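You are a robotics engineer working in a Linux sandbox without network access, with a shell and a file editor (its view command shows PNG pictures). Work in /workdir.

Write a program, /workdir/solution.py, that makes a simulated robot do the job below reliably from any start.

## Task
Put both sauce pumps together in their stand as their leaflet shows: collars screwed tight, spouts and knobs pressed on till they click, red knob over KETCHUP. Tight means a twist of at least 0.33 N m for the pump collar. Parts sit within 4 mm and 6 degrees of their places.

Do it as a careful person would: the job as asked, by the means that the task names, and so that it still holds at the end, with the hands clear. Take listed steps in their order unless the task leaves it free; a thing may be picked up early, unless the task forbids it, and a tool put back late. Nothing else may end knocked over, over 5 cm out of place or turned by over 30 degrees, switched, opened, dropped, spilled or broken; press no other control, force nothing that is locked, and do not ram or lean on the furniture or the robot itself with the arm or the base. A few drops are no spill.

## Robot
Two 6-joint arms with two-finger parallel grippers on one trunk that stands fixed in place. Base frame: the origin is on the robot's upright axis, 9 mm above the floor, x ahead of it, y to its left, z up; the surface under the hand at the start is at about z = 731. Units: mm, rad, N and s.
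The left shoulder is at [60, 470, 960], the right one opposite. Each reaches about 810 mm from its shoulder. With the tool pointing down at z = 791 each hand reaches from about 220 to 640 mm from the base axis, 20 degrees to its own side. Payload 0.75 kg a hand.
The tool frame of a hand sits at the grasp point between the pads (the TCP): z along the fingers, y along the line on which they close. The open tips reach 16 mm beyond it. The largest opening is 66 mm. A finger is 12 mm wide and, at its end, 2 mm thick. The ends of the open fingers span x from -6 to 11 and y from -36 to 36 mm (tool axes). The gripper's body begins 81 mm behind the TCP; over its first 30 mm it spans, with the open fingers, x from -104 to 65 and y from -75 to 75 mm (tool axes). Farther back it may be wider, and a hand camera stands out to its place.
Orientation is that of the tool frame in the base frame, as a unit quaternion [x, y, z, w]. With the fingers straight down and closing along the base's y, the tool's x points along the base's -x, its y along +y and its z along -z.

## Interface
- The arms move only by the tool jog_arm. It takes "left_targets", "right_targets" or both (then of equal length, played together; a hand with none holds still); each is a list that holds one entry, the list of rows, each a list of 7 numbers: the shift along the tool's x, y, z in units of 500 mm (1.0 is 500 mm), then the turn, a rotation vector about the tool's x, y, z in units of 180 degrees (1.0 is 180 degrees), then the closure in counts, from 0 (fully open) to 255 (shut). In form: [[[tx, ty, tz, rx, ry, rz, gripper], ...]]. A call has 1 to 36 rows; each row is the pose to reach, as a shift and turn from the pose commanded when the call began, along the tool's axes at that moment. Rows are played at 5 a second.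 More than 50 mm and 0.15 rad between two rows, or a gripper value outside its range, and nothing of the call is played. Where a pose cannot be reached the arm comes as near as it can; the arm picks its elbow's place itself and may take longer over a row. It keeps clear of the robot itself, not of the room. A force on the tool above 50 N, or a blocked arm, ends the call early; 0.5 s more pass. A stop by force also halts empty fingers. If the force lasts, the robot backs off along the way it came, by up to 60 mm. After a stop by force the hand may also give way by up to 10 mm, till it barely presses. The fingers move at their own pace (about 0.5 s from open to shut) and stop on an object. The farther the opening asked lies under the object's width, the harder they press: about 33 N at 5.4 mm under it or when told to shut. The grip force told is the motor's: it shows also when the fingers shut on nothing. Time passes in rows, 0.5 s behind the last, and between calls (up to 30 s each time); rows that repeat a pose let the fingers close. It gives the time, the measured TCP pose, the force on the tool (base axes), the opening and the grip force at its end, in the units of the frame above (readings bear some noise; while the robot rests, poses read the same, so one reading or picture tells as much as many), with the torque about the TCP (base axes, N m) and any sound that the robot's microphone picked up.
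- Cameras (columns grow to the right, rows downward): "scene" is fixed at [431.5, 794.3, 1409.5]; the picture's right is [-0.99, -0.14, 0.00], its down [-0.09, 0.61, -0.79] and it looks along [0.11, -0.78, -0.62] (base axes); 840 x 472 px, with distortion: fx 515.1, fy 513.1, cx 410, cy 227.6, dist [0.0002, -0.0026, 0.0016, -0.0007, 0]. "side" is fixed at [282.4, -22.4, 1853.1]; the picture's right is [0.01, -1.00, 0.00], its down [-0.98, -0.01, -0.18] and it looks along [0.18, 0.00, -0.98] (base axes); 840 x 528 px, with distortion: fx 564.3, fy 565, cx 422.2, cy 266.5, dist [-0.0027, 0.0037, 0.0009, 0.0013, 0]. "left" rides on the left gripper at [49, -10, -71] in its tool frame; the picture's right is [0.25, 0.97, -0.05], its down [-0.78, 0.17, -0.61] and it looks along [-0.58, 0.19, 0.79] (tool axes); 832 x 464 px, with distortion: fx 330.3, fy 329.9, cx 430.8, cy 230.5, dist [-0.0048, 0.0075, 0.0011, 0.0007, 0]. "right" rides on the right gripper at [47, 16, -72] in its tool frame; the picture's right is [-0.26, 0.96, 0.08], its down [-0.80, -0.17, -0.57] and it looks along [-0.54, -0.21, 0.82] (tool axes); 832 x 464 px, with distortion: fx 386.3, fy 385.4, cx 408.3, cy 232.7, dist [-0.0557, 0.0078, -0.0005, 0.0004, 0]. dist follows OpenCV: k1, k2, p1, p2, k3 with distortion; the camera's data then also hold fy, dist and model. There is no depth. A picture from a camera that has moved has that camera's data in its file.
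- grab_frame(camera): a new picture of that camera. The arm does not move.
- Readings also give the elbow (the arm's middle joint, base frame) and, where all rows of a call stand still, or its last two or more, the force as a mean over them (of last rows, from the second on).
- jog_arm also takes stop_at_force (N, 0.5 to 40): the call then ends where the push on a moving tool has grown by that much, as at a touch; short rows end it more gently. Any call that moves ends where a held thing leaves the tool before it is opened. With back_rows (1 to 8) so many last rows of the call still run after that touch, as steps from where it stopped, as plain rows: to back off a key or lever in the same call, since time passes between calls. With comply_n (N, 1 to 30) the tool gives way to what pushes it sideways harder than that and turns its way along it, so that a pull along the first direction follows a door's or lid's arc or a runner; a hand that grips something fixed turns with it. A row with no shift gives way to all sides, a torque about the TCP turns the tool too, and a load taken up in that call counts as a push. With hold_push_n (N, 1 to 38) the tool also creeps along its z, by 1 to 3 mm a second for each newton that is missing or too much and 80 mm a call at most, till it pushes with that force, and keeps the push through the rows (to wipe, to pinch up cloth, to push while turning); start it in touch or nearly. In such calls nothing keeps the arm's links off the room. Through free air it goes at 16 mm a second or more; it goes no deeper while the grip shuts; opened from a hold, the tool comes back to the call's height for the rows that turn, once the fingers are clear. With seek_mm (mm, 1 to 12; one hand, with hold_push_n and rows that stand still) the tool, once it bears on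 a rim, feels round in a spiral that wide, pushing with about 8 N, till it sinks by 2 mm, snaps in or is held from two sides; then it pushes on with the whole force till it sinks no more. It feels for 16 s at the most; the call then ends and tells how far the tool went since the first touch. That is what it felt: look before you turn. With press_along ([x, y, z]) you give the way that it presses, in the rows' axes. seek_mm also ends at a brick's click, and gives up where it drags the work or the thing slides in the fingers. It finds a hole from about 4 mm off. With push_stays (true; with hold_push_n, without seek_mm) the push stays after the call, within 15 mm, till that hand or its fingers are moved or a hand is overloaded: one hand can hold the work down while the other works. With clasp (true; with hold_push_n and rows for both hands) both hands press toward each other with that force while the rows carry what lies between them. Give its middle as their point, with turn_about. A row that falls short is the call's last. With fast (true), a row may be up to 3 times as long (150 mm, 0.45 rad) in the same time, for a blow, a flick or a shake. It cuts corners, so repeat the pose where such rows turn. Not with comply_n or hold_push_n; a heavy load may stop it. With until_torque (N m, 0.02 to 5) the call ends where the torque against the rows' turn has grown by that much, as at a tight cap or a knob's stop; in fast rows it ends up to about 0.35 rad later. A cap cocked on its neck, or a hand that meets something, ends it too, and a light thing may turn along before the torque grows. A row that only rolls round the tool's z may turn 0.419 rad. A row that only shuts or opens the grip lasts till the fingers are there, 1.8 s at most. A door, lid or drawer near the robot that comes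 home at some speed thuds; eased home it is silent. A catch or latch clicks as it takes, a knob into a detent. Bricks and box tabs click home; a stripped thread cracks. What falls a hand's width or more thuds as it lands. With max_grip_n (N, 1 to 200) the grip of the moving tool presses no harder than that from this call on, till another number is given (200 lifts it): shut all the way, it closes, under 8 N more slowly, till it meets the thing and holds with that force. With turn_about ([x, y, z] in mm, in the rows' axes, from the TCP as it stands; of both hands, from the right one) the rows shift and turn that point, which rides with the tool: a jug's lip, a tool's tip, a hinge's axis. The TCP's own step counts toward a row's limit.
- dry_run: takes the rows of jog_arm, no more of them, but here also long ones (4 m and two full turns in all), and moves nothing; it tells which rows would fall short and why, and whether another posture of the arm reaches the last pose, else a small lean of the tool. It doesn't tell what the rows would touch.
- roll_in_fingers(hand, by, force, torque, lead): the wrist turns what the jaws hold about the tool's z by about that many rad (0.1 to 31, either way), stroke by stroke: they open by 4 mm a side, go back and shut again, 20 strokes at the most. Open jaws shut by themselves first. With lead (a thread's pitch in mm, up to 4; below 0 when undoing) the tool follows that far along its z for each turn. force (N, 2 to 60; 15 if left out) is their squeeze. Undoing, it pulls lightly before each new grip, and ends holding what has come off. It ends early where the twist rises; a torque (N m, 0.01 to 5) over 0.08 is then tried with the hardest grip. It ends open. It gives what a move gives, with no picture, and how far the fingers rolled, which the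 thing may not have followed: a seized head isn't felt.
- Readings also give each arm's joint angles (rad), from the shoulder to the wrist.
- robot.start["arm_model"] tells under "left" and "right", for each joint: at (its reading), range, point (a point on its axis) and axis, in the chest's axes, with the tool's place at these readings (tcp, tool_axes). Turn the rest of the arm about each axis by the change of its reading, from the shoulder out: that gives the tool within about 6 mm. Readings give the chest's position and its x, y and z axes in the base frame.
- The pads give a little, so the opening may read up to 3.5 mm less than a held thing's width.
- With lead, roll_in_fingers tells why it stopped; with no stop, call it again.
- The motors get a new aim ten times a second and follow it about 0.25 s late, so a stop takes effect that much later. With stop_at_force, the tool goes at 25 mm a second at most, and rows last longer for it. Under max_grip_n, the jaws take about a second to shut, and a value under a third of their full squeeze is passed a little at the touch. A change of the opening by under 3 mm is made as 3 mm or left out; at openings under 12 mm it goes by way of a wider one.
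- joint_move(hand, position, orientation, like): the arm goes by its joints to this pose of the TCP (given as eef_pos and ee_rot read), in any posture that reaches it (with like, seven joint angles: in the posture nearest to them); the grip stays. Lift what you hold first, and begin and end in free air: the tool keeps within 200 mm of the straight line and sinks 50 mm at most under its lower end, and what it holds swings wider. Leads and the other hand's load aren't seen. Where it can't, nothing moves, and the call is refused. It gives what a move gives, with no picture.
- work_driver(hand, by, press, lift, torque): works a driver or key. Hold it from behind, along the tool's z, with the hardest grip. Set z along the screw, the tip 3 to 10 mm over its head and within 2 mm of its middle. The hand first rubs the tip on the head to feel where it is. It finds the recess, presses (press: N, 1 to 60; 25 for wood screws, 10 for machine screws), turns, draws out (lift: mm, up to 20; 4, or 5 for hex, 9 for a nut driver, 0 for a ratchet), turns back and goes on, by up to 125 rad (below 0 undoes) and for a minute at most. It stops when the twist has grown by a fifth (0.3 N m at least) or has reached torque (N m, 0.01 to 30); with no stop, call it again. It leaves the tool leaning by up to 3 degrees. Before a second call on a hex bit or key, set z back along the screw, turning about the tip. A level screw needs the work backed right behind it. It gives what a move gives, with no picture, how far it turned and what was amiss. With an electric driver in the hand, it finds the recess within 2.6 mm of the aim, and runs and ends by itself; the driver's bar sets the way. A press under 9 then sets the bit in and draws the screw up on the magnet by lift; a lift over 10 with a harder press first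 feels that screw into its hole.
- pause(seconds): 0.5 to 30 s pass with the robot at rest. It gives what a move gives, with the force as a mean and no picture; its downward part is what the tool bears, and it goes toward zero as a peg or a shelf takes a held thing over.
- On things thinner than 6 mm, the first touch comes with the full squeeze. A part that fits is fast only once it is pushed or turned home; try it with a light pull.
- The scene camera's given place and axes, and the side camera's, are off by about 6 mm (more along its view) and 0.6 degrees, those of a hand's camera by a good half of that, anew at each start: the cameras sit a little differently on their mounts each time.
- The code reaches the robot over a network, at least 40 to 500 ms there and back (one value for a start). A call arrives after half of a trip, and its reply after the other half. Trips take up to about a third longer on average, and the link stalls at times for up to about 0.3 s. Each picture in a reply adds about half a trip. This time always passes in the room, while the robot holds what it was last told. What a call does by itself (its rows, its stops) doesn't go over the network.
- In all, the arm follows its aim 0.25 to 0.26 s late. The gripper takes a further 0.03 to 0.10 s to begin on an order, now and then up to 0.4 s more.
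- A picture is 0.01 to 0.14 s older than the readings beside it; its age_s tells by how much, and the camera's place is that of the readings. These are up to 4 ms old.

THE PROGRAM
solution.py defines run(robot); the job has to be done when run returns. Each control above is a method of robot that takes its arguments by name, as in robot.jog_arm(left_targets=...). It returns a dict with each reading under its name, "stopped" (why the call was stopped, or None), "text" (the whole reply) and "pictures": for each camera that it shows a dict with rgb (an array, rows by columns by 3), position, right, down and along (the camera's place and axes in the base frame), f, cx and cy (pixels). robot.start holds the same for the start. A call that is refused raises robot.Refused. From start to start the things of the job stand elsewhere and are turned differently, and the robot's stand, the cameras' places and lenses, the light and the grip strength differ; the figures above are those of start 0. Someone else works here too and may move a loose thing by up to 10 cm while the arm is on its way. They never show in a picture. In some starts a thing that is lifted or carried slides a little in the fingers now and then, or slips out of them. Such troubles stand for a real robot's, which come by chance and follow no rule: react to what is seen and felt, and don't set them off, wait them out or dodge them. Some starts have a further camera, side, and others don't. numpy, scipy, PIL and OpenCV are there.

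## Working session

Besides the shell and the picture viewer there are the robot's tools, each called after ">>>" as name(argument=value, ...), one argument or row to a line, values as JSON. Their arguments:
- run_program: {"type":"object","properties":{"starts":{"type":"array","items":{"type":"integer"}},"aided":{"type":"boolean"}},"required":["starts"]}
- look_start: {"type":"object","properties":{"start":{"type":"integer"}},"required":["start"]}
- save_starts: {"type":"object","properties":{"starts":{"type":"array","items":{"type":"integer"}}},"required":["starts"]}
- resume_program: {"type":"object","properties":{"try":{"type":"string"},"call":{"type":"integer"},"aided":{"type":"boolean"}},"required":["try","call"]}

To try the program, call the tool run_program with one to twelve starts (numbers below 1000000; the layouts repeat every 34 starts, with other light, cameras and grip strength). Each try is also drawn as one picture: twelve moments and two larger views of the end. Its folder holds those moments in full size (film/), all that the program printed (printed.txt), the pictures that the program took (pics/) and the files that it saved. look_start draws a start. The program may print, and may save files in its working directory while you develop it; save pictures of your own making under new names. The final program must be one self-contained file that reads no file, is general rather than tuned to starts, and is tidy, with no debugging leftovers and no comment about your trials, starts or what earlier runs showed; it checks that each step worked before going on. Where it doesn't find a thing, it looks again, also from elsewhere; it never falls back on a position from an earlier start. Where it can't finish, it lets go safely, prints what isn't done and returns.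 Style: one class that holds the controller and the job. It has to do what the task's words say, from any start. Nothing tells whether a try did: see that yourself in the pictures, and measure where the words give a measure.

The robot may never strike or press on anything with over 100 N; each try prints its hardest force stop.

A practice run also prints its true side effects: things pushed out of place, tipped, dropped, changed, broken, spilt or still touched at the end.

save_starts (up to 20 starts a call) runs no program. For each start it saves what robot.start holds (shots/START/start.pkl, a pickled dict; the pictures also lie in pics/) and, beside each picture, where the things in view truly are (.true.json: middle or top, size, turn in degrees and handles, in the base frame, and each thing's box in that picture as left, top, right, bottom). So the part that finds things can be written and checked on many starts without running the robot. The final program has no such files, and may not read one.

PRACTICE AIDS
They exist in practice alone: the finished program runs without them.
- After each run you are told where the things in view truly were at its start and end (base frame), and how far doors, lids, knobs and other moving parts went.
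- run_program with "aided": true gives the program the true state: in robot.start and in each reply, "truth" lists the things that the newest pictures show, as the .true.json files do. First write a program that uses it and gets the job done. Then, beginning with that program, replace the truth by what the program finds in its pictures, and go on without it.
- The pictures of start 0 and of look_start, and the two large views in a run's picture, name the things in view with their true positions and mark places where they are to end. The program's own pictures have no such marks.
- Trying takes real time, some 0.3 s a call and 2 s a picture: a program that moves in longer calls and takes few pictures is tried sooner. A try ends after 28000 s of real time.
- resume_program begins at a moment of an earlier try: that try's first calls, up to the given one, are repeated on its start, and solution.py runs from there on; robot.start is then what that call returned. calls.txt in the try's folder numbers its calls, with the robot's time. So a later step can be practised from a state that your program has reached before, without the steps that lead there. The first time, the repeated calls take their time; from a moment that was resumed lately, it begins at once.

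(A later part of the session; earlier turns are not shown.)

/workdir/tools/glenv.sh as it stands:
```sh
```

```bash
cd /workdir; cat src/a_geom.py
```

```text
"""Puts two sauce pumps together in their stand with a two-armed robot.

A small convolutional net names the piece of a part that each pixel shows. Meshes of the parts are fitted to
these maps, which gives the poses of the parts, of what is in the hands and of the hands themselves.
Lengths are in mm, angles in rad, and poses are 4 x 4 matrices.
"""
import base64
import itertools
import lzma
from types import SimpleNamespace as Record

import cv2
import numpy as np
from scipy.spatial.transform import Rotation

# ---------------------------------------------------------------------------------------------------- poses

X, Y, Z = np.eye(3)
DEG = np.pi / 180


def norm(v):
    return np.linalg.norm(v, axis=-1)


def unit(v):
    return np.asarray(v, float) / (norm(v)[..., None] + 1e-12)


def turn(vector):
    """Rotation matrices from rotation vectors."""
    vector = np.array(vector, float)
    return Rotation.from_rotvec(vector.reshape(-1, 3)).as_matrix().reshape(vector.shape + (3,))


def turn_vector(R):
    """Rotation vectors from rotation matrices or poses."""
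    return Rotation.from_matrix(R[..., :3, :3].reshape(-1, 3, 3).copy()).as_rotvec().reshape(R.shape[:-2] + (3,))


def about(axis, angle):
    """Rotation matrices about a unit axis."""
    K = np.array([[0, -axis[2], axis[1]], [axis[2], 0, -axis[0]], [-axis[1], axis[0], 0]])
    angle = np.asarray(angle, float)[..., None, None]
    return np.eye(3) + np.sin(angle) * K + (1 - np.cos(angle)) * (K @ K)


def pose(R=np.eye(3), at=(0, 0, 0)):
    T = np.zeros(np.broadcast_shapes(np.shape(R)[:-2], np.shape(at)[:-1]) + (4, 4))
    T[..., :3, :3], T[..., :3, 3], T[..., 3, 3] = R, at, 1
    return T


def inverse(T):
    R = np.swapaxes(T[..., :3, :3], -1, -2)
    return pose(R, -(R @ T[..., :3, 3:])[..., 0])


def apply(T, points):
    """Points taken through a pose or a stack of poses."""
    points = np.asarray(points, float)
    moved = points @ np.swapaxes(T[..., :3, :3], -1, -2)
    return moved + (T[..., None, :3, 3] if points.ndim > 1 else T[..., :3, 3])


def shifted(T, by):
    return pose(at=by) @ T


def swung(T, R, pivot):
    return pose(R, pivot - R @ pivot) @ T


def scaled(T, scale):
    return T * [scale, scale, scale, 1]


def nudged(T, step):
    """The pose turned about its own origin by step[:3] and shifted by step[3:]."""
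    return pose(turn(step[..., :3]) @ T[..., :3, :3], T[..., :3, 3] + step[..., 3:])


def gap(A, B):
    """The step that nudges A to B."""
    R = B[..., :3, :3] @ np.swapaxes(A[..., :3, :3], -1, -2)
    return np.concatenate([turn_vector(R), B[..., :3, 3] - A[..., :3, 3]], -1)


# --------------------------------------------------------------------------------------------------- shapes

LABELS = ("room mat holder robot rim wall well tray ketchup mustard pan pan_in grate grate_side jar jar_in lid "
          "lid_under neck neck_in socket socket_in barrel flange bore ball spring spring_end rod piston collar "
          "collar_top collar_in knob knob_top stem tube hub plug").split()
L = Record(**{name: number for number, name in enumerate(LABELS)})


def loft(rings, labels):
    """Vertices, faces and face labels of the skin over a row of closed rings."""
    rings = np.asarray(rings, float)
    count, n, _ = rings.shape
    a = np.arange((count - 1) * n)
    b = a - a % n + (a + 1) % n
    faces = np.r_[np.c_[a, b, b + n], np.c_[a, b + n, a + n]]
    return rings.reshape(-1, 3), faces, np.tile(np.repeat(np.broadcast_to(labels, count - 1), n), 2)


def lathe(profile, labels, at=(0, 0), half=(0, 0), n=28):
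    """A profile of (radius, z) swept round a rectangle of the given half sizes; radius None is its middle."""
    angle = (np.arange(n) + .5) * 2 * np.pi / n
    out = np.c_[np.cos(angle), np.sin(angle)] / (np.cos(np.pi / n) if half[0] else np.sinc(1 / n) ** 2)
    rings = [np.c_[(0 * out if r is None else np.sign(out) * half + out * r) + at, np.full(n, z)] for r, z in profile]
    return loft(rings, labels)


def box(x0, x1, y0, y1, z0, z1, labels):
    return lathe([(None, z0), (0, z0), (0, z1), (None, z1)], labels, ((x0 + x1) / 2, (y0 + y1) / 2),
                 ((x1 - x0) / 2, (y1 - y0) / 2), 4)


def pipe(path, radius, label, n=14):
    """A closed pipe along a path of (x, z)."""
    path = np.insert(np.array(path, float), 1, 0, axis=1)
    along = unit(np.diff(path, axis=0))
    across = np.cross(Y, unit(np.r_[along[:1], along[1:] + along[:-1], along[-1:]]))
    angle = np.arange(n)[:, None] * 2 * np.pi / n
    rings = path[:, None] + radius * (across[:, None] * np.cos(angle) + Y * np.sin(angle))
    return loft(np.r_[0 * rings[:1] + path[0], rings, 0 * rings[:1] + path[-1]], label)


def mesh(*pieces):
    """Joins pieces and lists the edges that may show as an outline or as a border between two labels."""
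    sizes = [len(piece[0]) for piece in pieces]
    starts = np.cumsum([0] + sizes[:-1])
    V = np.concatenate([piece[0] for piece in pieces])
    _, first, same = np.unique(np.c_[V.round(3), np.repeat(starts, sizes)], True, True, axis=0)
    F = first[same.ravel()][np.concatenate([piece[1] + start for piece, start in zip(pieces, starts)])]
    N = np.cross(V[F[:, 1]] - V[F[:, 0]], V[F[:, 2]] - V[F[:, 0]])
    real = norm(N) > 1e-6
    F, N, labels = F[real], unit(N[real]), np.concatenate([piece[2] for piece in pieces])[real]
    ends = np.sort(np.r_[F[:, :2], F[:, 1:], F[:, ::2]], axis=1)
    key = ends @ [len(V), 1]
    one, other = np.unique(key, True)[1], len(key) - 1 - np.unique(key[::-1], True)[1]
    E = np.c_[ends[one], one % len(F), other % len(F)]
    border = (labels[E[:, 2]] != labels[E[:, 3]]) | (one == other)
    keep = border | ((N[E[:, 2]] * N[E[:, 3]]).sum(1) < .99999)
    middle = (V.min(0) + V.max(0)) / 2
    return Record(V=V, F=F, N=N, D=(N * V[F[:, 0]]).sum(1), labels=labels, E=E[keep], border=border[keep],
                  middle=middle, radius=norm(V - middle).max())


def stand_pieces():
    def ring(x, y0, y1, z):
        return [(x, max(y0, y1), z), (-x, max(y0, y1), z), (-x, min(y0, y1), z), (x, min(y0, y1), z)]

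    pieces = [lathe([(0, 6), (0, 84.2)], L.wall, half=(59.4, 111.8), n=4), box(-124.6, 59.4, -111.8, 111.8, 0, 6, L.wall),
              lathe([(0, 6), (0, 10.8), (-2.9, 10.8), (-2.9, 6.1), (None, 6.1)], [L.wall] * 2 + [L.tray] * 2,
                    (TRAY_X, 0), (31.6, 107), 4)]
    for side, label in ((1, L.ketchup), (-1, L.mustard)):
        y = side * BAY_Y
        rings = [ring(59.4, 0, side * 111.8, 84.2), ring(52.3, y - 47.2, y + 47.2, 84.2),
                 ring(52.3, y - 47.2, y + 47.2, 6.1), ring(0, y, y, 6.1)]
        pieces += [loft(rings, [L.rim, L.well, L.well]), box(-59.9, -59.4, y - 40.1, y + 40.1, 45.5, 75.9, label)]
    return pieces


def finger_pieces():
    """The finger on the tool's +y side, with its pad at y = 0."""
    def ring(points, y):
        x, z = np.array(points).T
        y = np.interp(z, [-64, -39.5, 16.7], y)
        return np.c_[x, y, z + .109 * y]

    edge = [(-1.8, 16.7), (8.3, 16.7), (18.9, -38.8), (25.5, -45.7), (26.5, -47.6), (29.3, -54.9), (28.3, -59.9),
            (23.1, -63.8), (-19, -61.7), (-25.1, -58.4), (-27.8, -52.2), (-25.3, -46.8), (-21.9, -39.8)]
    window = [(1.8, -1.4), (1.9, -1.4), (10.1, -43.6), (14.5, -48.2), (18.3, -52.3), (18.9, -53.2), (18.8, -54.7),
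              (17.6, -55.9), (-18, -55.5), (-19.1, -55.3), (-18.4, -54.4), (-16.5, -49.7), (-13.7, -44.3)]
    pad, back = [8.9, 5.65, .16], [24.6, 24.65, 1.15]
    rings = [ring(window, back), ring(window, pad), ring(edge, pad), ring(edge, back), ring(window, back)]
    return [loft(rings, L.robot), box(-19.5, 19, 8.1, 25.7, -75.3, -61, L.robot)]


def holder_pieces(x, y, outer, inner, height):
    return [lathe([(outer, 0), (outer, height), (inner, height), (inner, 0)], L.holder, (x, y), n=20)]


TRAY_X, BAY_Y, NECK_X, SOCKET_X = -93.2, 54, 18.1, -29.9
HOLDERS = [(x, side * y, outer, inner, height) for side in (1, -1) for x, y, outer, inner, height in (
    (-19.7, 175.2, 18, 15, 24), (-19.7, 240.3, 14.4, 11.5, 13.6), (-19.7, 305.3, 6.7, 0, 13.6),
    (-11.6, 375.5, 11, 5.7, 13.9), (-81.8, 325.4, 7.3, 4.7, 5))]
PIECES = {
    "mat": [lathe([(0, -8.2), (0, -1.5), (-1.5, 0), (None, 0)], L.mat, (-19.9, 0), (159.9, 410.2), 4)],
    "stand": stand_pieces(),
    **{f"holder{number}": holder_pieces(*holder) for number, holder in enumerate(HOLDERS)},
    "pan": [lathe([(None, 0), (3.5, 0), (4.5, 1), (5, 13.4), (4.4, 14), (2.2, 14), (2, 3), (None, 3)],
                  [L.pan] * 5 + [L.pan_in] * 2, half=(21.5, 95), n=16)],
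    "grate": [box(-21.5, 21.5, -94.5, 94.5, 13.5, 16, [L.grate_side, L.grate_side, L.grate]),
              box(-21.5, -19, -94.5, 94.5, 0, 13.5, L.grate_side), box(19, 21.5, -94.5, 94.5, 0, 13.5, L.grate_side)],
    "jar": [lathe([(None, 0), (5.6, 0), (6.6, 1), (7, 91.4), (6.4, 92), (4.6, 92), (4.2, 3), (None, 3)],
                  [L.jar] * 5 + [L.jar_in] * 2, half=(43, 38), n=20)],
    "lid": [box(-52, 52, -47, 47, 6, 8.1, [L.lid_under, L.lid, L.lid]),
            lathe([(-2, 6), (-2, 0), (0, 0), (0, 6)], L.lid_under, half=(45.5, 40.5), n=4),
            lathe([(18, 8.1), (18, 12.8), (18.9, 13.8), (18.9, 22.5), (18.2, 24.6), (14.3, 24.6), (14.3, 8.2),
                   (None, 8.2)], [L.neck] * 5 + [L.neck_in] * 2, (NECK_X, 0)),
            lathe([(10.4, 8.1), (10.4, 22.5), (6, 22.5), (6, 8.2), (None, 8.2)], [L.socket] * 2 + [L.socket_in] * 2,
                  (SOCKET_X, 0), n=20)],
    "barrel": [lathe([(None, 0), (11.5, 0), (13.7, 3), (13.7, 85), (17.5, 85), (17.5, 95), (12, 95), (12, 6), (None, 6)],
                     [L.barrel] * 3 + [L.flange] * 3 + [L.bore] * 2)],
    "ball": [lathe([(8.06 * np.sin(a), 8 - 8.06 * np.cos(a)) for a in np.linspace(0, np.pi, 11)], L.ball, n=20)],
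    "spring": [lathe([(None, .5), (9.7, .5), (9.7, 49.5), (None, 49.5)], [L.spring_end, L.spring, L.spring_end], n=20)],
    "plunger": [lathe([(None, 0), (7.8, 0), (10.3, 2.5), (10.3, 13), (5.9, 13), (5.9, 71.5), (4.5, 73), (None, 73)],
                      [L.piston] * 4 + [L.rod] * 3, n=20)],
    "collar": [lathe([(20.5, 0), (23.9, 0), (24.4, 3), (24.4, 23), (22.1, 26.5), (6.8, 26.5), (6.8, 23), (20.5, 23),
                      (20.5, 0)], [L.collar] * 4 + [L.collar_top] + [L.collar_in] * 3)],
    "knob": [lathe([(None, 0), (13.9, 0), (13.9, 14), (21, 15), (21, 27), (18.1, 30), (None, 30)],
                   [L.stem] * 2 + [L.knob] * 2 + [L.knob_top] * 2)],
    "spout": [lathe([(None, 0), (3.5, 0), (4.6, 1.5), (4.6, 14.3), (8.5, 14.3), (8.5, 33), (None, 33)],
                    [L.plug] * 3 + [L.hub] * 3, n=20),
              pipe([(0, 33), (0, 42.3), (-.6, 46.7), (-2.5, 49.8), (-5.7, 51.7), (-10, 52.3), (-50.6, 52.3), (-55, 51.6),
                    (-58.5, 49.6), (-60.9, 46.4), (-62.2, 42), (-63.4, 33.7)], 4.65, L.tube)],
    "finger": finger_pieces(),
    "palm": [box(-27, 27, -75, 75, -105, -75, L.robot), box(-24, 24, -22, 22, -150, -105, L.robot),
             box(-104, -58, -23, 23, -142, -100, L.robot), box(-60, -24, -14, 14, -145, -125, L.robot),
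             box(-24, 24, -32, 32, -222, -150, L.robot), box(27, 62, -26, 26, -88, -72, L.robot)],
    "forearm": [box(-20, 190, -22, 22, -20, 20, L.robot), box(190, 315, -32, 32, -26, 26, L.robot)],
    "upper arm": [box(-25, 25, -45, 45, 0, 320, L.robot), box(25, 80, -45, 45, 278, 322, L.robot)],
}
MESHES = {name: mesh(*pieces) for name, pieces in PIECES.items()}
FIXED = ["mat", "stand"] + [f"holder{number}" for number in range(len(HOLDERS))]


def facing(shape, M):
    return shape.N @ np.linalg.solve(M[:3, :3], -M[:3, 3]) > shape.D


def cast(items, rays):
    """Depth, label and item number of what each ray (x, y, 1) hits first; an item is (mesh, pose in the camera)."""
    depth, label, owner = np.full(len(rays), 1e4), np.zeros(len(rays), int), np.full(len(rays), -1)
    directions, rays = unit(rays), rays.astype("f")
    for number, (shape, M) in enumerate(items):
        middle = apply(M, shape.middle)
        outside = middle @ middle - shape.radius ** 2 * 1.1
        near = np.flatnonzero(directions @ middle > (np.sqrt(outside) if outside > 0 else -1e9))
        if not len(near):
            continue
        front = facing(shape, M)
        if not front.any():
            continue
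        corners = apply(M, shape.V)[shape.F[front]]
        planes = np.cross(corners, corners[:, [1, 2, 0]])
        planes = (planes / ((planes[:, 0] * corners[:, 2]).sum(1)[:, None, None] - 1e-9)).astype("f")
        a, b, c = (rays[near] @ planes[:, k].T for k in range(3))
        closeness = (a + b + c) * (np.minimum(np.minimum(a, b), c) >= 0)
        face = closeness.argmax(1)
        distance = 1 / np.maximum(closeness[np.arange(len(near)), face], 1e-5)
        hit = distance < depth[near]
        depth[near[hit]], label[near[hit]], owner[near[hit]] = distance[hit], shape.labels[front][face[hit]], number
    return depth, label, owner


def outline(items, focal, spacing=5, which=None):
    """Visible points on the borders between labels, every few pixels, with the labels inside and outside."""
    found = [np.zeros((0, 6))]
    for number in range(len(items)) if which is None else which:
        shape, M = items[number]
        a, b = facing(shape, M)[shape.E[:, 2:].T]
        A, B = apply(M, shape.V)[shape.E[(a != b) | (a & shape.border), :2].T]
        ahead = np.maximum(A[:, 2], B[:, 2]) > 15
        if not ahead.any():
            continue
        A, B = A[ahead], B[ahead]
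        cut = A + (B - A) * (15 - A[:, 2:]) / (B[:, 2:] - A[:, 2:] + 1e-9)
        A, B = np.where(A[:, 2:] < 15, cut, A), np.where(B[:, 2:] < 15, cut, B)
        run = B[:, :2] / B[:, 2:] - A[:, :2] / A[:, 2:]
        ends = np.r_[0, np.cumsum(norm(run) + 1e-9)]
        step = np.clip(ends[-1] / 60, 1.5 / focal, spacing / focal)
        marks = np.arange(step / 2, ends[-1], step)
        i = np.searchsorted(ends, marks) - 1
        t = ((marks - ends[i]) / np.diff(ends)[i])[:, None]
        P = A[i] + (B[i] - A[i]) * t * A[i, 2:] / (t * A[i, 2:] + (1 - t) * B[i, 2:])
        rows = np.c_[P, unit(run)[i, ::-1] * [1, -1], np.full(len(i), number)]
        found.append(rows[(np.abs(P[:, :2] / P[:, 2:]) * focal < (450, 290)).all(1)])
    found = np.concatenate(found)
    P, normal, item = found[:, :3], found[:, 3:5], found[:, 5].astype(int)
    rays, aside = P / P[:, 2:], np.c_[normal, 0 * item] * .8 / focal
    depth, label, owner = (values.reshape(2, -1) for values in cast(items, np.r_[rays - aside, rays + aside]))
    seen = (depth.max(0) > P[:, 2] * (1 - 2.8 / focal)) & (owner == item).any(0) & (label[0] != label[1])
    flip = owner[0] != item
    normal, label = np.where(flip[:, None], -normal, normal), np.where(flip, label[::-1], label)
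    return Record(P=P[seen], normal=normal[seen], item=item[seen], inside=label[0, seen], outside=label[1, seen])


# ------------------------------------------------------------------------------------------------- the arms

HANDS = ("left", "right")
SIDE = {"left": 1, "right": -1}
OTHER = {"left": "right", "right": "left"}
UPPER_ARM, FOREARM, HAND = np.array([60., 0, 300]), 300, 199.7
JOINT_LOW, JOINT_HIGH = np.array([-3, -1.78, .07, -3, .12, -3]), np.array([3, 1.19, 3, 3, 2.15, 3])
MIRROR = np.diag([1., -1, 1, 1])


def links(shoulder, q):
    """Poses of the upper arm, the forearm, the rolled forearm and the tool at joint angles q (..., 6)."""
    upper = pose(about(Z, q[..., 0]) @ about(Y, q[..., 1]), shoulder)
    fore = upper @ pose(about(Y, q[..., 2] - np.pi / 2), UPPER_ARM)
    rolled = fore @ pose(about(X, q[..., 3]), FOREARM * X)
    tool = rolled @ pose(about(Y, q[..., 4]) @ about(X, q[..., 5])) @ pose(about(Y, np.pi / 2), HAND * X)
    return upper, fore, rolled, tool


def joints(shoulder, T):
    """Joint angles for tool poses, and the angle by which they keep off their limits (below 0: out of reach)."""
    wrist = T[..., :3, 3] - HAND * T[..., :3, 2] - shoulder
    upper, lean = norm(UPPER_ARM), np.arctan2(UPPER_ARM[0], UPPER_ARM[2])
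    stretch = (norm(wrist) ** 2 - upper ** 2 - FOREARM ** 2) / (2 * upper * FOREARM)
    bend = np.arccos(np.clip(stretch, -1, 1))
    heading = np.arctan2(wrist[..., 1], wrist[..., 0])
    pitch = (np.arctan2(norm(wrist[..., :2]), wrist[..., 2]) - lean
             - np.arctan2(FOREARM * np.sin(bend), upper + FOREARM * np.cos(bend)))
    M = about(Y, np.pi / 2 - pitch - bend - lean) @ about(Z, -heading) @ T[..., :3, :3] @ about(Y, -np.pi / 2)
    q = np.stack([heading, pitch, bend + lean, np.arctan2(M[..., 1, 0], -M[..., 2, 0]),
                  np.arccos(np.clip(M[..., 0, 0], -1, 1)), np.arctan2(M[..., 0, 1], M[..., 0, 2])], -1)
    return q, np.minimum(np.minimum(q - JOINT_LOW, JOINT_HIGH - q).min(-1), 3 * (.975 - stretch))


def finger_poses(width):
    one = pose(at=Y * width / 2)
    return one, MIRROR @ one
```

```bash
cd /workdir; cat tools/bot.py; cat solution.py; cat tools/env.sh
```

```text
import sys,pickle;sys.path[:0]=['/workdir/src','/workdir/tools']
from a_geom import *
np.set_printoptions(precision=2,suppress=True,linewidth=200)
SHO={h:np.array([60,470.*SIDE[h],960]) for h in HANDS}
def read(r,h):return pose(Rotation.from_quat(r[h+'_ee_rot']).as_matrix(),r[h+'_eef_pos'])
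def tool(yaw,tilt,p,roll=0):return pose(about(Z,yaw*DEG)@about(Y,-tilt*DEG)@np.diag([-1.,1,-1])@about(Z,roll*DEG),p)
def fk(h,q):return links(SHO[h],np.asarray(q))[3]
def ik(h,T):return joints(SHO[h],T)[0]
def say(r):return [l for l in r['text'].split('\n') if not l.startswith(('left_','right_','chest','time','stops so'))]
class Bot:
    def __init__(s,robot,start=6):
        import kerr;s.grav=kerr.grav
        s.robot=robot;s.r=robot.start;s.cmd={h:read(s.r,h) for h in HANDS};s.g={h:0 for h in HANDS};s.log=[];X=pickle.load(open('/workdir/v/kerr.pkl','rb'));s.x={h:X[start,h] for h in HANDS};s.trace=[]
    def off(s,h,q):x=s.x[h];g=s.grav(h,q);return x[:6]+x[12:18]*g+x[18:24]*np.tanh(g/.03)
    def q(s,h):return ik(h,read(s.r,h))
    def true(s,h):q=s.q(h);return fk(h,q+s.off(h,q))
    def toread(s,h,T):
        q,m=joints(SHO[h],T)
        if m<0:print('UNREACHABLE',m,q)
        return fk(h,q-s.off(h,q))
    def rows(s,h,Ts,g=None,**kw):
        if g is not None:s.g[h]=g
        for k in range(0,len(Ts),36):
            D=inverse(s.cmd[h])@np.array(Ts[k:k+36]);rows=np.c_[D[:,:3,3]/500,turn_vector(D)/np.pi,np.full(len(D),s.g[h])].tolist()
            s.r=s.robot.jog_arm(**{h+'_targets':[rows]},**kw);s.cmd[h]=Ts[k:k+36][-1];s.trace.append((h,ik(h,s.cmd[h]),s.q(h),{k:v for k,v in s.r.items() if k not in('truth','pictures')}))
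            if say(s.r):print('  >',say(s.r))
            if s.r['stopped']:s.cmd[h]=read(s.r,h);break
        return s.r
    def jmove(s,h,T,g=None,hold=3):
        a=ik(h,s.cmd[h]);b=ik(h,T)
        for n in range(1,200):
            Ts=fk(h,a+(b-a)*np.linspace(0,1,n+1)[:,None]);d=gap(Ts[:-1],Ts[1:])
            if norm(d[:,3:]).max()<40 and norm(d[:,:3]).max()<.14:break
        return s.rows(h,list(Ts[1:])+[Ts[-1]]*hold,g)
    def lin(s,h,T,g=None,step=20,hold=0,**kw):
        A=s.cmd[h];d=gap(A,T);n=max(1,int(np.ceil(max(norm(d[3:])/step,norm(d[:3])/.14))))
        return s.rows(h,[nudged(A,d*k/n) for k in range(1,n+1)]+[T]*hold,g,**kw)
    def shot(s,c,tag=''):
        r=s.robot.grab_frame(camera=c);s.log.append(dict(cam=c,tag=tag,pic=r['pictures'][c],r={k:v for k,v in {**s.r,**r}.items() if k not in('pictures','text')}));return r
    def save(s):pickle.dump((s.log,s.trace),open('log.pkl','wb'))
    def rep(s,h,tag=''):print(tag,'t',s.r['time'],'dq',np.degrees(s.q(h)-ik(h,s.cmd[h])),'pos',np.array(s.r[h+'_eef_pos']),'F',np.array(s.r[h+'_contact_force']),np.array(s.r[h+'_moment']))
import sys;sys.path.insert(0,'/workdir/tools')
from bot import *
def run(robot):
    b=Bot(robot);h='left';T=tool(-40,45,[540,40,960])
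    b.jmove('right',tool(0,0,[350,-400,1000]))
    b.jmove(h,T,hold=0);b.rep(h,'arrive')
    for k in range(3):b.rows(h,[T]);b.rep(h,'hold')
    b.r=robot.pause(seconds=5);b.rep(h,'5s');q=ik(h,T)
    for k in list(range(1,9))+list(range(7,-9,-1)):
        b.rows(h,[fk(h,q+k*.2*DEG*np.array([1,1,1,2,2,2]))]*2);b.rep(h,k)
    for amp in(1.5,1.5):
        b.rows(h,[fk(h,q+amp*DEG*(1-k/12)*(-1)**(k//2)) for k in range(13)]);b.rep(h,'dither')
    T=tool(-30,20,[330,330,800]);b.jmove(h,shifted(T,100*Z),255);b.lin(h,T,step=10,hold=2);b.rep(h,'above')
    for k in range(18):b.lin(h,shifted(T,-(14+3*k)*Z),hold=1);b.rep(h,f'down{14+3*k}')
    b.lin(h,T,hold=2);b.rep(h,'up')
    for f in(2,5,10):
        b.lin(h,shifted(T,-60*Z),step=3,stop_at_force=f);b.rep(h,f'stop{f}');b.rows(h,[b.cmd[h]]*3);b.rep(h,'hold');b.lin(h,T,hold=2)
    b.lin(h,shifted(T,-20*Z));b.rows(h,[b.cmd[h]]*15,hold_push_n=10,press_along=list(-T[2,:3]));b.rep(h,'push');b.rows(h,[b.cmd[h]]*3);b.rep(h,'hold');b.lin(h,T,hold=2);b.rep(h,'up')
    b.save()
. /workdir/tools/glenv.sh
export LP_NUM_THREADS=0 OPENBLAS_NUM_THREADS=1 MALLOC_MMAP_THRESHOLD_=1000000000 MALLOC_TRIM_THRESHOLD_=1000000000
bgrun(){ python -c "import subprocess,sys;subprocess.Popen(sys.argv[2:],stdout=open(sys.argv[1],'w'),stderr=subprocess.STDOUT,stdin=subprocess.DEVNULL,start_new_session=True,preexec_fn=lambda:__import__('os').nice(15))" "$@"; }
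```

```bash
cd /workdir; cat tools/train.py; cat tools/kerr.py
```

```text
"""python tools/train.py NAME STEPS LR REALSHARE [INIT] ; start several for more cores (shared weights)."""
import sys,os,glob,time,numpy as np,cv2
from scipy.linalg.blas import sgemm
from scipy.sparse import csr_matrix
sys.path.insert(0,'/workdir/src');from a_geom import LABELS,L
cv2.setNumThreads(1)
CH=[32,48,64,64,64];K=len(LABELS)
SH=[(48,32),(288,32)]
for a,b in zip(CH,CH[1:]):SH+=[(4*a,b),(9*b,b),(9*b,b)]
for a,b in zip(CH[::-1],CH[-2::-1]):SH+=[(a,b),(9*b,b)]
SH+=[(32,K)];NP=sum((a+1)*b for a,b in SH)
def views(f):
    o=0;W=[]
    for a,b in SH:m=f[o:o+(a+1)*b].reshape(a+1,b);W.append((m[:-1],m[-1]));o+=m.size
    return W
def edge0(y):y[0]=0;y[-1]=0;y[:,0]=0;y[:,-1]=0;return y
def pad(x):y=np.empty((x.shape[0]+2,x.shape[1]+2,x.shape[2]),'f');y[1:-1,1:-1]=x;return edge0(y)
def conv(x,W,y):
    h,w,c=x.shape;X=x.reshape(-1,c);Yf=y.reshape(h*w,-1)[w+1:-w-1];B=990000//(c*c)//16*16;Wt=[k.T for k in W.reshape(9,c,-1)]
    for o in range(0,len(Yf),B):
        t=Yf[o:o+B].T;n=t.shape[1]
        for k in range(9):s=o+k//3*w+k%3;sgemm(1.,Wt[k],X[s:s+n].T,1.,t,0,0,1)
    return edge0(y)
def convb(x,W,g,G,dx):
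    h,w,c=x.shape;X=x.reshape(-1,c);gf=g.reshape(h*w,-1)[w+1:-w-1];B=990000//(c*c)//16*16;Gt=[k.T for k in G[0].reshape(9,c,-1)]
    for o in range(0,len(gf),B):
        t=gf[o:o+B].T;n=t.shape[1]
        for k in range(9):s=o+k//3*w+k%3;sgemm(1.,t,X[s:s+n].T,1.,Gt[k],0,1,1)
    G[1][:]+=np.ones(len(gf),'f')@gf
    return conv(g,np.ascontiguousarray(W.reshape(9,c,-1)[::-1].transpose(0,2,1)),dx)
def full(x,b):y=np.empty_like(x);y.reshape(len(x),-1)[:]=np.tile(b,x.shape[1]);return y
def relu(x):return np.maximum(x,0,out=x)
MIX=np.array([[1.4,8,0],[1.4,-8,-8],[1.4,0,8]],'f')
def prep(rgb):return cv2.transform(cv2.LUT(rgb,(np.sqrt(np.arange(256)/255)-.62).astype('f')),MIX.T)
def upb(g):
    """adjoint of bilinear doubling; g is padded"""
    g=g.copy();g[0]=g[1];g[-1]=g[-2];g[:,0]=g[:,1];g[:,-1]=g[:,-2];a=g[1:-2:2]+g[2:-1:2];a*=3;a+=g[:-3:2];a+=g[3::2];b=a[:,1:-2:2]+a[:,2:-1:2];b*=3;b+=a[:,:-3:2];b+=a[:,3::2];b*=1/16;return b
def forward(W,rgb):
    x=pad(prep(rgb));h,w=rgb.shape[0]//2,rgb.shape[1]//2
    c0=np.lib.stride_tricks.as_strided(x,(h,w,4,12),(x.strides[0]*2,24,x.strides[0],4)).reshape(-1,48);a0=pad(relu(c0@W[0][0]+W[0][1]).reshape(h,w,-1));e=[relu(conv(a0,W[1][0],full(a0,W[1][1])))];D=[];Up=[];i=2
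    for l in range(4):
        h//=2;w//=2;c=e[-1][1:-1,1:-1].reshape(h,2,w,-1).transpose(0,2,1,3).reshape(h*w,-1);a=pad(relu(c@W[i][0]+W[i][1]).reshape(h,w,-1));b=relu(conv(a,W[i+1][0],full(a,W[i+1][1])));e.append(relu(conv(b,W[i+2][0],a+W[i+2][1])));D.append((c,a,b));i+=3
    x=e[4]
    for l in(3,2,1,0):
        c=x[1:-1,1:-1].reshape(h*w,-1);a=e[l].copy();a[1:-1,1:-1]+=cv2.resize((c@W[i][0]+W[i][1]).reshape(h,w,-1),(2*w,2*h));relu(a);h*=2;w*=2;x=conv(a,W[i+1][0],a+W[i+1][1])
        if l:relu(x)
        Up.append((c,a,x));i+=2
    return x,(c0,a0,e,D,Up)
def backward(W,G,g,tape):
    c0,a0,e,D,Up=tape;i=len(W)-1;ge=[]
    def lin(i,c,g):G[i][0][:]+=c.T@g;G[i][1][:]+=np.ones(len(g),'f')@g
    for l in range(4):
        i-=2;c,a,x=Up[3-l]
        if l:g*=x>0
        g=convb(a,W[i+1][0],g,G[i+1],g.copy());g*=a>0;ge.append(g);u=upb(g);uf=u.reshape(len(c),-1);lin(i,c,uf);g=pad((uf@W[i][0].T).reshape(*u.shape[:2],-1))
    for l in(3,2,1,0):
        i-=3;c,a,b=D[l];g*=e[l+1]>0;gb=convb(b,W[i+2][0],g,G[i+2],np.zeros_like(b));gb*=b>0;g=convb(a,W[i+1][0],gb,G[i+1],g);g*=a>0;h,w=a.shape[0]-2,a.shape[1]-2;gf=g[1:-1,1:-1].reshape(h*w,-1);lin(i,c,gf)
        g=ge[l];g[1:-1,1:-1]+=(gf@W[i][0].T).reshape(h,w,2,-1).transpose(0,2,1,3).reshape(2*h,2*w,-1)
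    g*=e[0]>0;g=convb(a0,W[1][0],g,G[1],np.zeros_like(a0));g*=a0>0;lin(0,c0,g[1:-1,1:-1].reshape(len(c0),-1))
def logits(W,rgb):
    h,w=rgb.shape[:2];x=forward(W,np.pad(rgb,((0,-h%32),(0,-w%32),(0,0)),'edge'))[0][1:h//2+1,1:w//2+1];return x@W[-1][0]+W[-1][1]
IMP=np.ones(256,'f')*1.6;IMP[[L.room,L.mat,L.robot]]=.45;IMP[[L.holder,L.wall,L.well,L.ketchup,L.mustard]]=.9;IMP[[L.ball,L.socket,L.socket_in,L.plug,L.piston,L.rod,L.collar_in,L.stem,L.hub,L.bore,L.spring_end,L.flange]]=2.6
def augment(rgb,r):
    U,G=r.uniform,r.normal;v=(np.arange(256)[:,None]/255)*np.exp(G(0,.035,3)+G(0,.03)*np.array([1,-1,1])+np.clip(G(0,.15),-.45,.25));k=U(.7,.95);v=np.where(v>k,k+(1-k)*np.tanh((v-k)/(1-k)),v)**np.exp(G(0,.1));b=U(-.04,.04)
    x=cv2.LUT(rgb,((v*(U(.94,1)-b)+b)*255).astype('f')[:,None]);s=U(.8,1.2);x=cv2.transform(x,np.eye(3)*s+(1-s)/3);t=U(.3,1.15);x=cv2.GaussianBlur(x,(0,0),t)
    o=r.integers(0,256,2);n=NOISE[r.integers(3)][o[0]:o[0]+x.shape[0],o[1]:o[1]+x.shape[1]];x=cv2.scaleAdd(n,U(0,2.1)**2,x)
    if r.random()<.7:a=U(0,1);x=cv2.addWeighted(x,1+a,cv2.GaussianBlur(x,(0,0),U(.9,1.6)),-a,0)
    return cv2.convertScaleAbs(relu(x))
def sample(lab,r,n=3072):
    k=np.ones((3,3),'u1');hi=cv2.dilate(lab,k);imp=cv2.LUT(lab,IMP);b=((hi!=cv2.erode(lab,k))&(hi<255))*cv2.dilate(imp,k)**1.3
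    s=cv2.resize(b+imp**2*.012,None,fx=.25,fy=.25,interpolation=cv2.INTER_AREA);w=cv2.GaussianBlur(s,(0,0),.7)+cv2.GaussianBlur(s,(0,0),3)*.4+.008;c=np.cumsum(w.ravel());j=np.searchsorted(c,(np.arange(n)+r.random())/(n+1)*c[-1])
    y=j//w.shape[1]*4+r.integers(0,4,n);x=j%w.shape[1]*4+r.integers(0,4,n);ok=lab[y,x]<255;return y[ok],x[ok],min(1.6,(w.mean()/.12)**.6)
def one(W,G,rgb,lab,r):
    y,x,wt=sample(lab,r)
    if len(y)<50:return 0,0
    f,tape=forward(W,rgb);h,w,c=f.shape;fy=np.clip(y/2+.75,1,h-2.001);fx=np.clip(x/2+.75,1,w-2.001);iy,ix=fy.astype(int),fx.astype(int);fy-=iy;fx-=ix;i=iy*w+ix;n=len(i)
    S=csr_matrix((np.c_[(1-fy)*(1-fx),(1-fy)*fx,fy*(1-fx),fy*fx].astype('f').ravel(),np.c_[i,i+1,i+w,i+w+1].ravel(),np.arange(n+1)*4),(n,h*w));p=S@f.reshape(-1,c);z=p@W[-1][0]+W[-1][1];z-=z.max(1)[:,None];np.maximum(z,-22,out=z);np.exp(z,out=z);z/=z.sum(1)[:,None];t=lab[y,x];pt=z[np.arange(n),t]
    if G is not None:
        z-=.0002/K;z[np.arange(n),t]-=.9998;z*=np.float32(wt/3072);G[-1][0][:]+=p.T@z;G[-1][1][:]+=z.sum(0);backward(W,G,edge0((S.T@(z@W[-1][0].T)).reshape(h,w,c)),tape)
    return -np.log(pt).mean()*wt,wt
def ortho(M):
    M=M/(np.linalg.norm(M)+1e-12)
    for _ in range(5):A=M.T@M;M=3.4445*M+M@(-4.775*A+2.0315*A@A)
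    return M
def quantise(f,step=.2):
    o=f.copy();ints=[];scales=[]
    for w,b in views(o):
        s=np.float16(np.sqrt((w**2).mean(0))*step*min(1,(w.size/30000)**.5)*(1.15 if w.size>3e4 else .9)+1e-4);s=np.maximum(s,np.float16(np.abs(w).max(0)/120));q=np.round(w/s);w[:]=q*s;b[:]=np.float16(b);ints.append(q.astype('i1'));scales+=[s,np.float16(b)]
    return o,ints,scales
_n=np.random.default_rng(0).normal(0,1,(512,512,4)).astype('f');_n=_n[...,:3]*.6+_n[...,3:]*.8;NOISE=[_n,cv2.GaussianBlur(_n,(0,0),.55)*1.7,cv2.GaussianBlur(_n,(0,0),.9)*2.4]
def fetch(fs,r):
    with open(fs[r.integers(len(fs))],'rb') as f:n=(os.fstat(f.fileno()).st_size-128)//262144;a=np.frombuffer(os.pread(f.fileno(),262144,128+262144*int(r.integers(n))),'u1').reshape(256,256,4)
    if r.random()<.5:a=a[:,::-1]
    if r.random()<.04:a=np.rot90(a,r.integers(4))
    return augment(np.ascontiguousarray(a[...,:3]),r),np.ascontiguousarray(a[...,3])
if __name__=='__main__':
    name,steps,lr,share=sys.argv[1],int(sys.argv[2]),float(sys.argv[3]),float(sys.argv[4]);r=np.random.default_rng();path=f'/dev/shm/{name}.bin';new=not os.path.exists(path);M=np.asarray(np.memmap(path,'f','w+' if new else 'r+',shape=(3*NP+1,)));P,M1,M2=M[:-1].reshape(3,-1)
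    if new:
        for k,(w,b) in enumerate(views(P)):w[:]=r.normal(0,(2/len(w))**.5*(.4 if k in(4,7,10,13) or k>13 else 1),w.shape)
        if len(sys.argv)>5:P[:]=np.load(sys.argv[5])
    acc=np.zeros((2,2));t0=time.time();done=0
    while M[-1]<steps:
        if done%50==0:fs=[glob.glob('/workdir/data/syn_*.npy'),glob.glob('/workdir/data/real_*.npy')]
        u=M[-1]/steps;g=np.zeros(NP,'f');G=views(g);W=views(quantise(P)[0] if share and u>.85 else P.copy())
        for b in range(8):k=int(r.random()<share);acc[k]+=one(W,G,*fetch(fs[k],r),r)
        n=np.linalg.norm(g)
        if not np.isfinite(n):continue
        g/=n;M[-1]+=1;s=int(M[-1]);e=np.float32(lr*min(s/150,1,(1-u)/.7+.003));M1*=.92;M1+=.08*g;M2*=.995;M2+=.005*g*g+1e-20;ad=views(M1/(np.sqrt(M2/np.float32(1-.995**s))+1e-7))
        for k,((w,b),(m,_),(a,ab)) in enumerate(zip(views(P),views(M1*.92+.08*g),ad)):
            w*=1-e*.03;w-=e*(a*1.5 if k==len(SH)-1 else ortho(m)*np.float32(3.2*max(1,w.shape[1]/len(w))**.5));b-=e*ab
        done+=1
        if done%250==0:print(s,(acc[:,0]/(acc[:,1]+1e-9)).round(4),round(time.time()-t0),flush=True);acc*=0;np.save(f'/workdir/data/{name}.npy',P)
    np.save(f'/workdir/data/{name}.npy',P)
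from ba import *
from scipy.optimize import least_squares
def frames(h,q):
    """joint axes and points"""
    p0=np.array([60,470*SIDE[h],960.]);R0=rz(q[0]);R1=R0@ry(q[1]);p2=p0+R1@[60,0,300];R2=R1@ry(q[2]-np.pi/2);p4=p2+R2[:,0]*300
    R3=R2@rx(q[3]);R4=R3@ry(q[4]);R5=R4@rx(q[5])
    return np.array([R0[:,2],R0[:,1],R1[:,1],R2[:,0],R3[:,1],R4[:,0]]),np.array([p0,p0,p2,p4,p4,p4]),R5
def grav(h,q):
    A,P,R=frames(h,q);M=[(0.8,(P[1]+P[2]*2)/3,1),(0.8,P[2]+A[3]*105,2),(0.32,P[2]+A[3]*250,3),(0.41,P[4]+A[5]*47,4),(0.55,P[4]+A[5]*110,5)]
    t=np.zeros(6)
    for m,c,j in M:
        for k in range(j+1):t[k]+=np.cross(c-P[k],[0,0,-9.81*m])@A[k]/1000
    return t
def info(sc,v,S):
    I=inv(v.C);f=v.pic['f'];c=contour([(S[n],I@scaled(T,sc.s)) for n,T in world(sc,S)],f,gap=4,side=.5)
    if len(c.P)<10:return np.eye(6)*1e-9,0
    off,ok=edges(v,c,3);w=ok/(1+(off/.7)**2)**2
    X=app(v.C,c.P);G=np.c_[c.n,-(c.n*c.P[:,:2]).sum(1)/c.P[:,2]]*(f/c.P[:,2:])@v.C[:3,:3].T;J=np.c_[np.cross(X-v.C[:3,3],G),G]
    return J.T@(J*w[:,None]),np.mean(np.abs(off[ok])<1)
def model(h,v,x):
    T=fk(h,v.q+x[:6]+x[12:18]*v.g+x[18:24]*np.tanh(v.g/.03))@inv(fk(h,v.q))@campose(v.pic)
    return T@pose(Rot.from_rotvec(x[6:9]).as_matrix(),x[9:12])
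def diff(A,B):return np.r_[Rot.from_matrix(A[:3,:3]@B[:3,:3].T).as_rotvec(),A[:3,3]-B[:3,3]]
def fit(sc,h,S,quiet=False):
    V=[v for v in sc.views if v.hand==h]
    for v in V:
        v.q=ik(h,read(v.r,h));v.q=q_of(h,v.r[h+'_joint angles']) if v.q is None else v.q;v.g=grav(h,v.q);H,v.fit=info(sc,v,S)
        v.W=np.linalg.cholesky(np.linalg.inv(np.linalg.inv(H+1e-9*np.eye(6))*20/max(v.fit-.35,.02)**2*.1+np.diag([.002**2]*3+[.5**2]*3))).T
    pr=np.r_[[.03]*6,[.008]*3,[3]*3,[.01]*6,[.01]*6]
    def res(x):
        o=[]
        for v in V:
            r=v.W@diff(model(h,v,x),v.C);n=r@r+1e-9;o.append(r*np.sqrt(8*np.log1p(n/8)/n))
        return np.r_[np.concatenate(o),x/pr]
    x=least_squares(res,np.zeros(24),x_scale=pr).x
    D=np.array([diff(model(h,v,x),v.C) for v in V]);np.set_printoptions(precision=2,suppress=True,linewidth=150)
    if not quiet:print(sc.start,h,'off',np.degrees(x[:6]),'cam',np.degrees(x[6:9]),x[9:12],'\n  comp',np.degrees(x[12:18]),'lash',np.degrees(x[18:]),'\n  res',np.degrees(np.median(np.abs(D[:,:3]),0)),np.median(np.abs(D[:,3:]),0),'fit',np.median([v.fit for v in V]).round(2))
    return x,V
```

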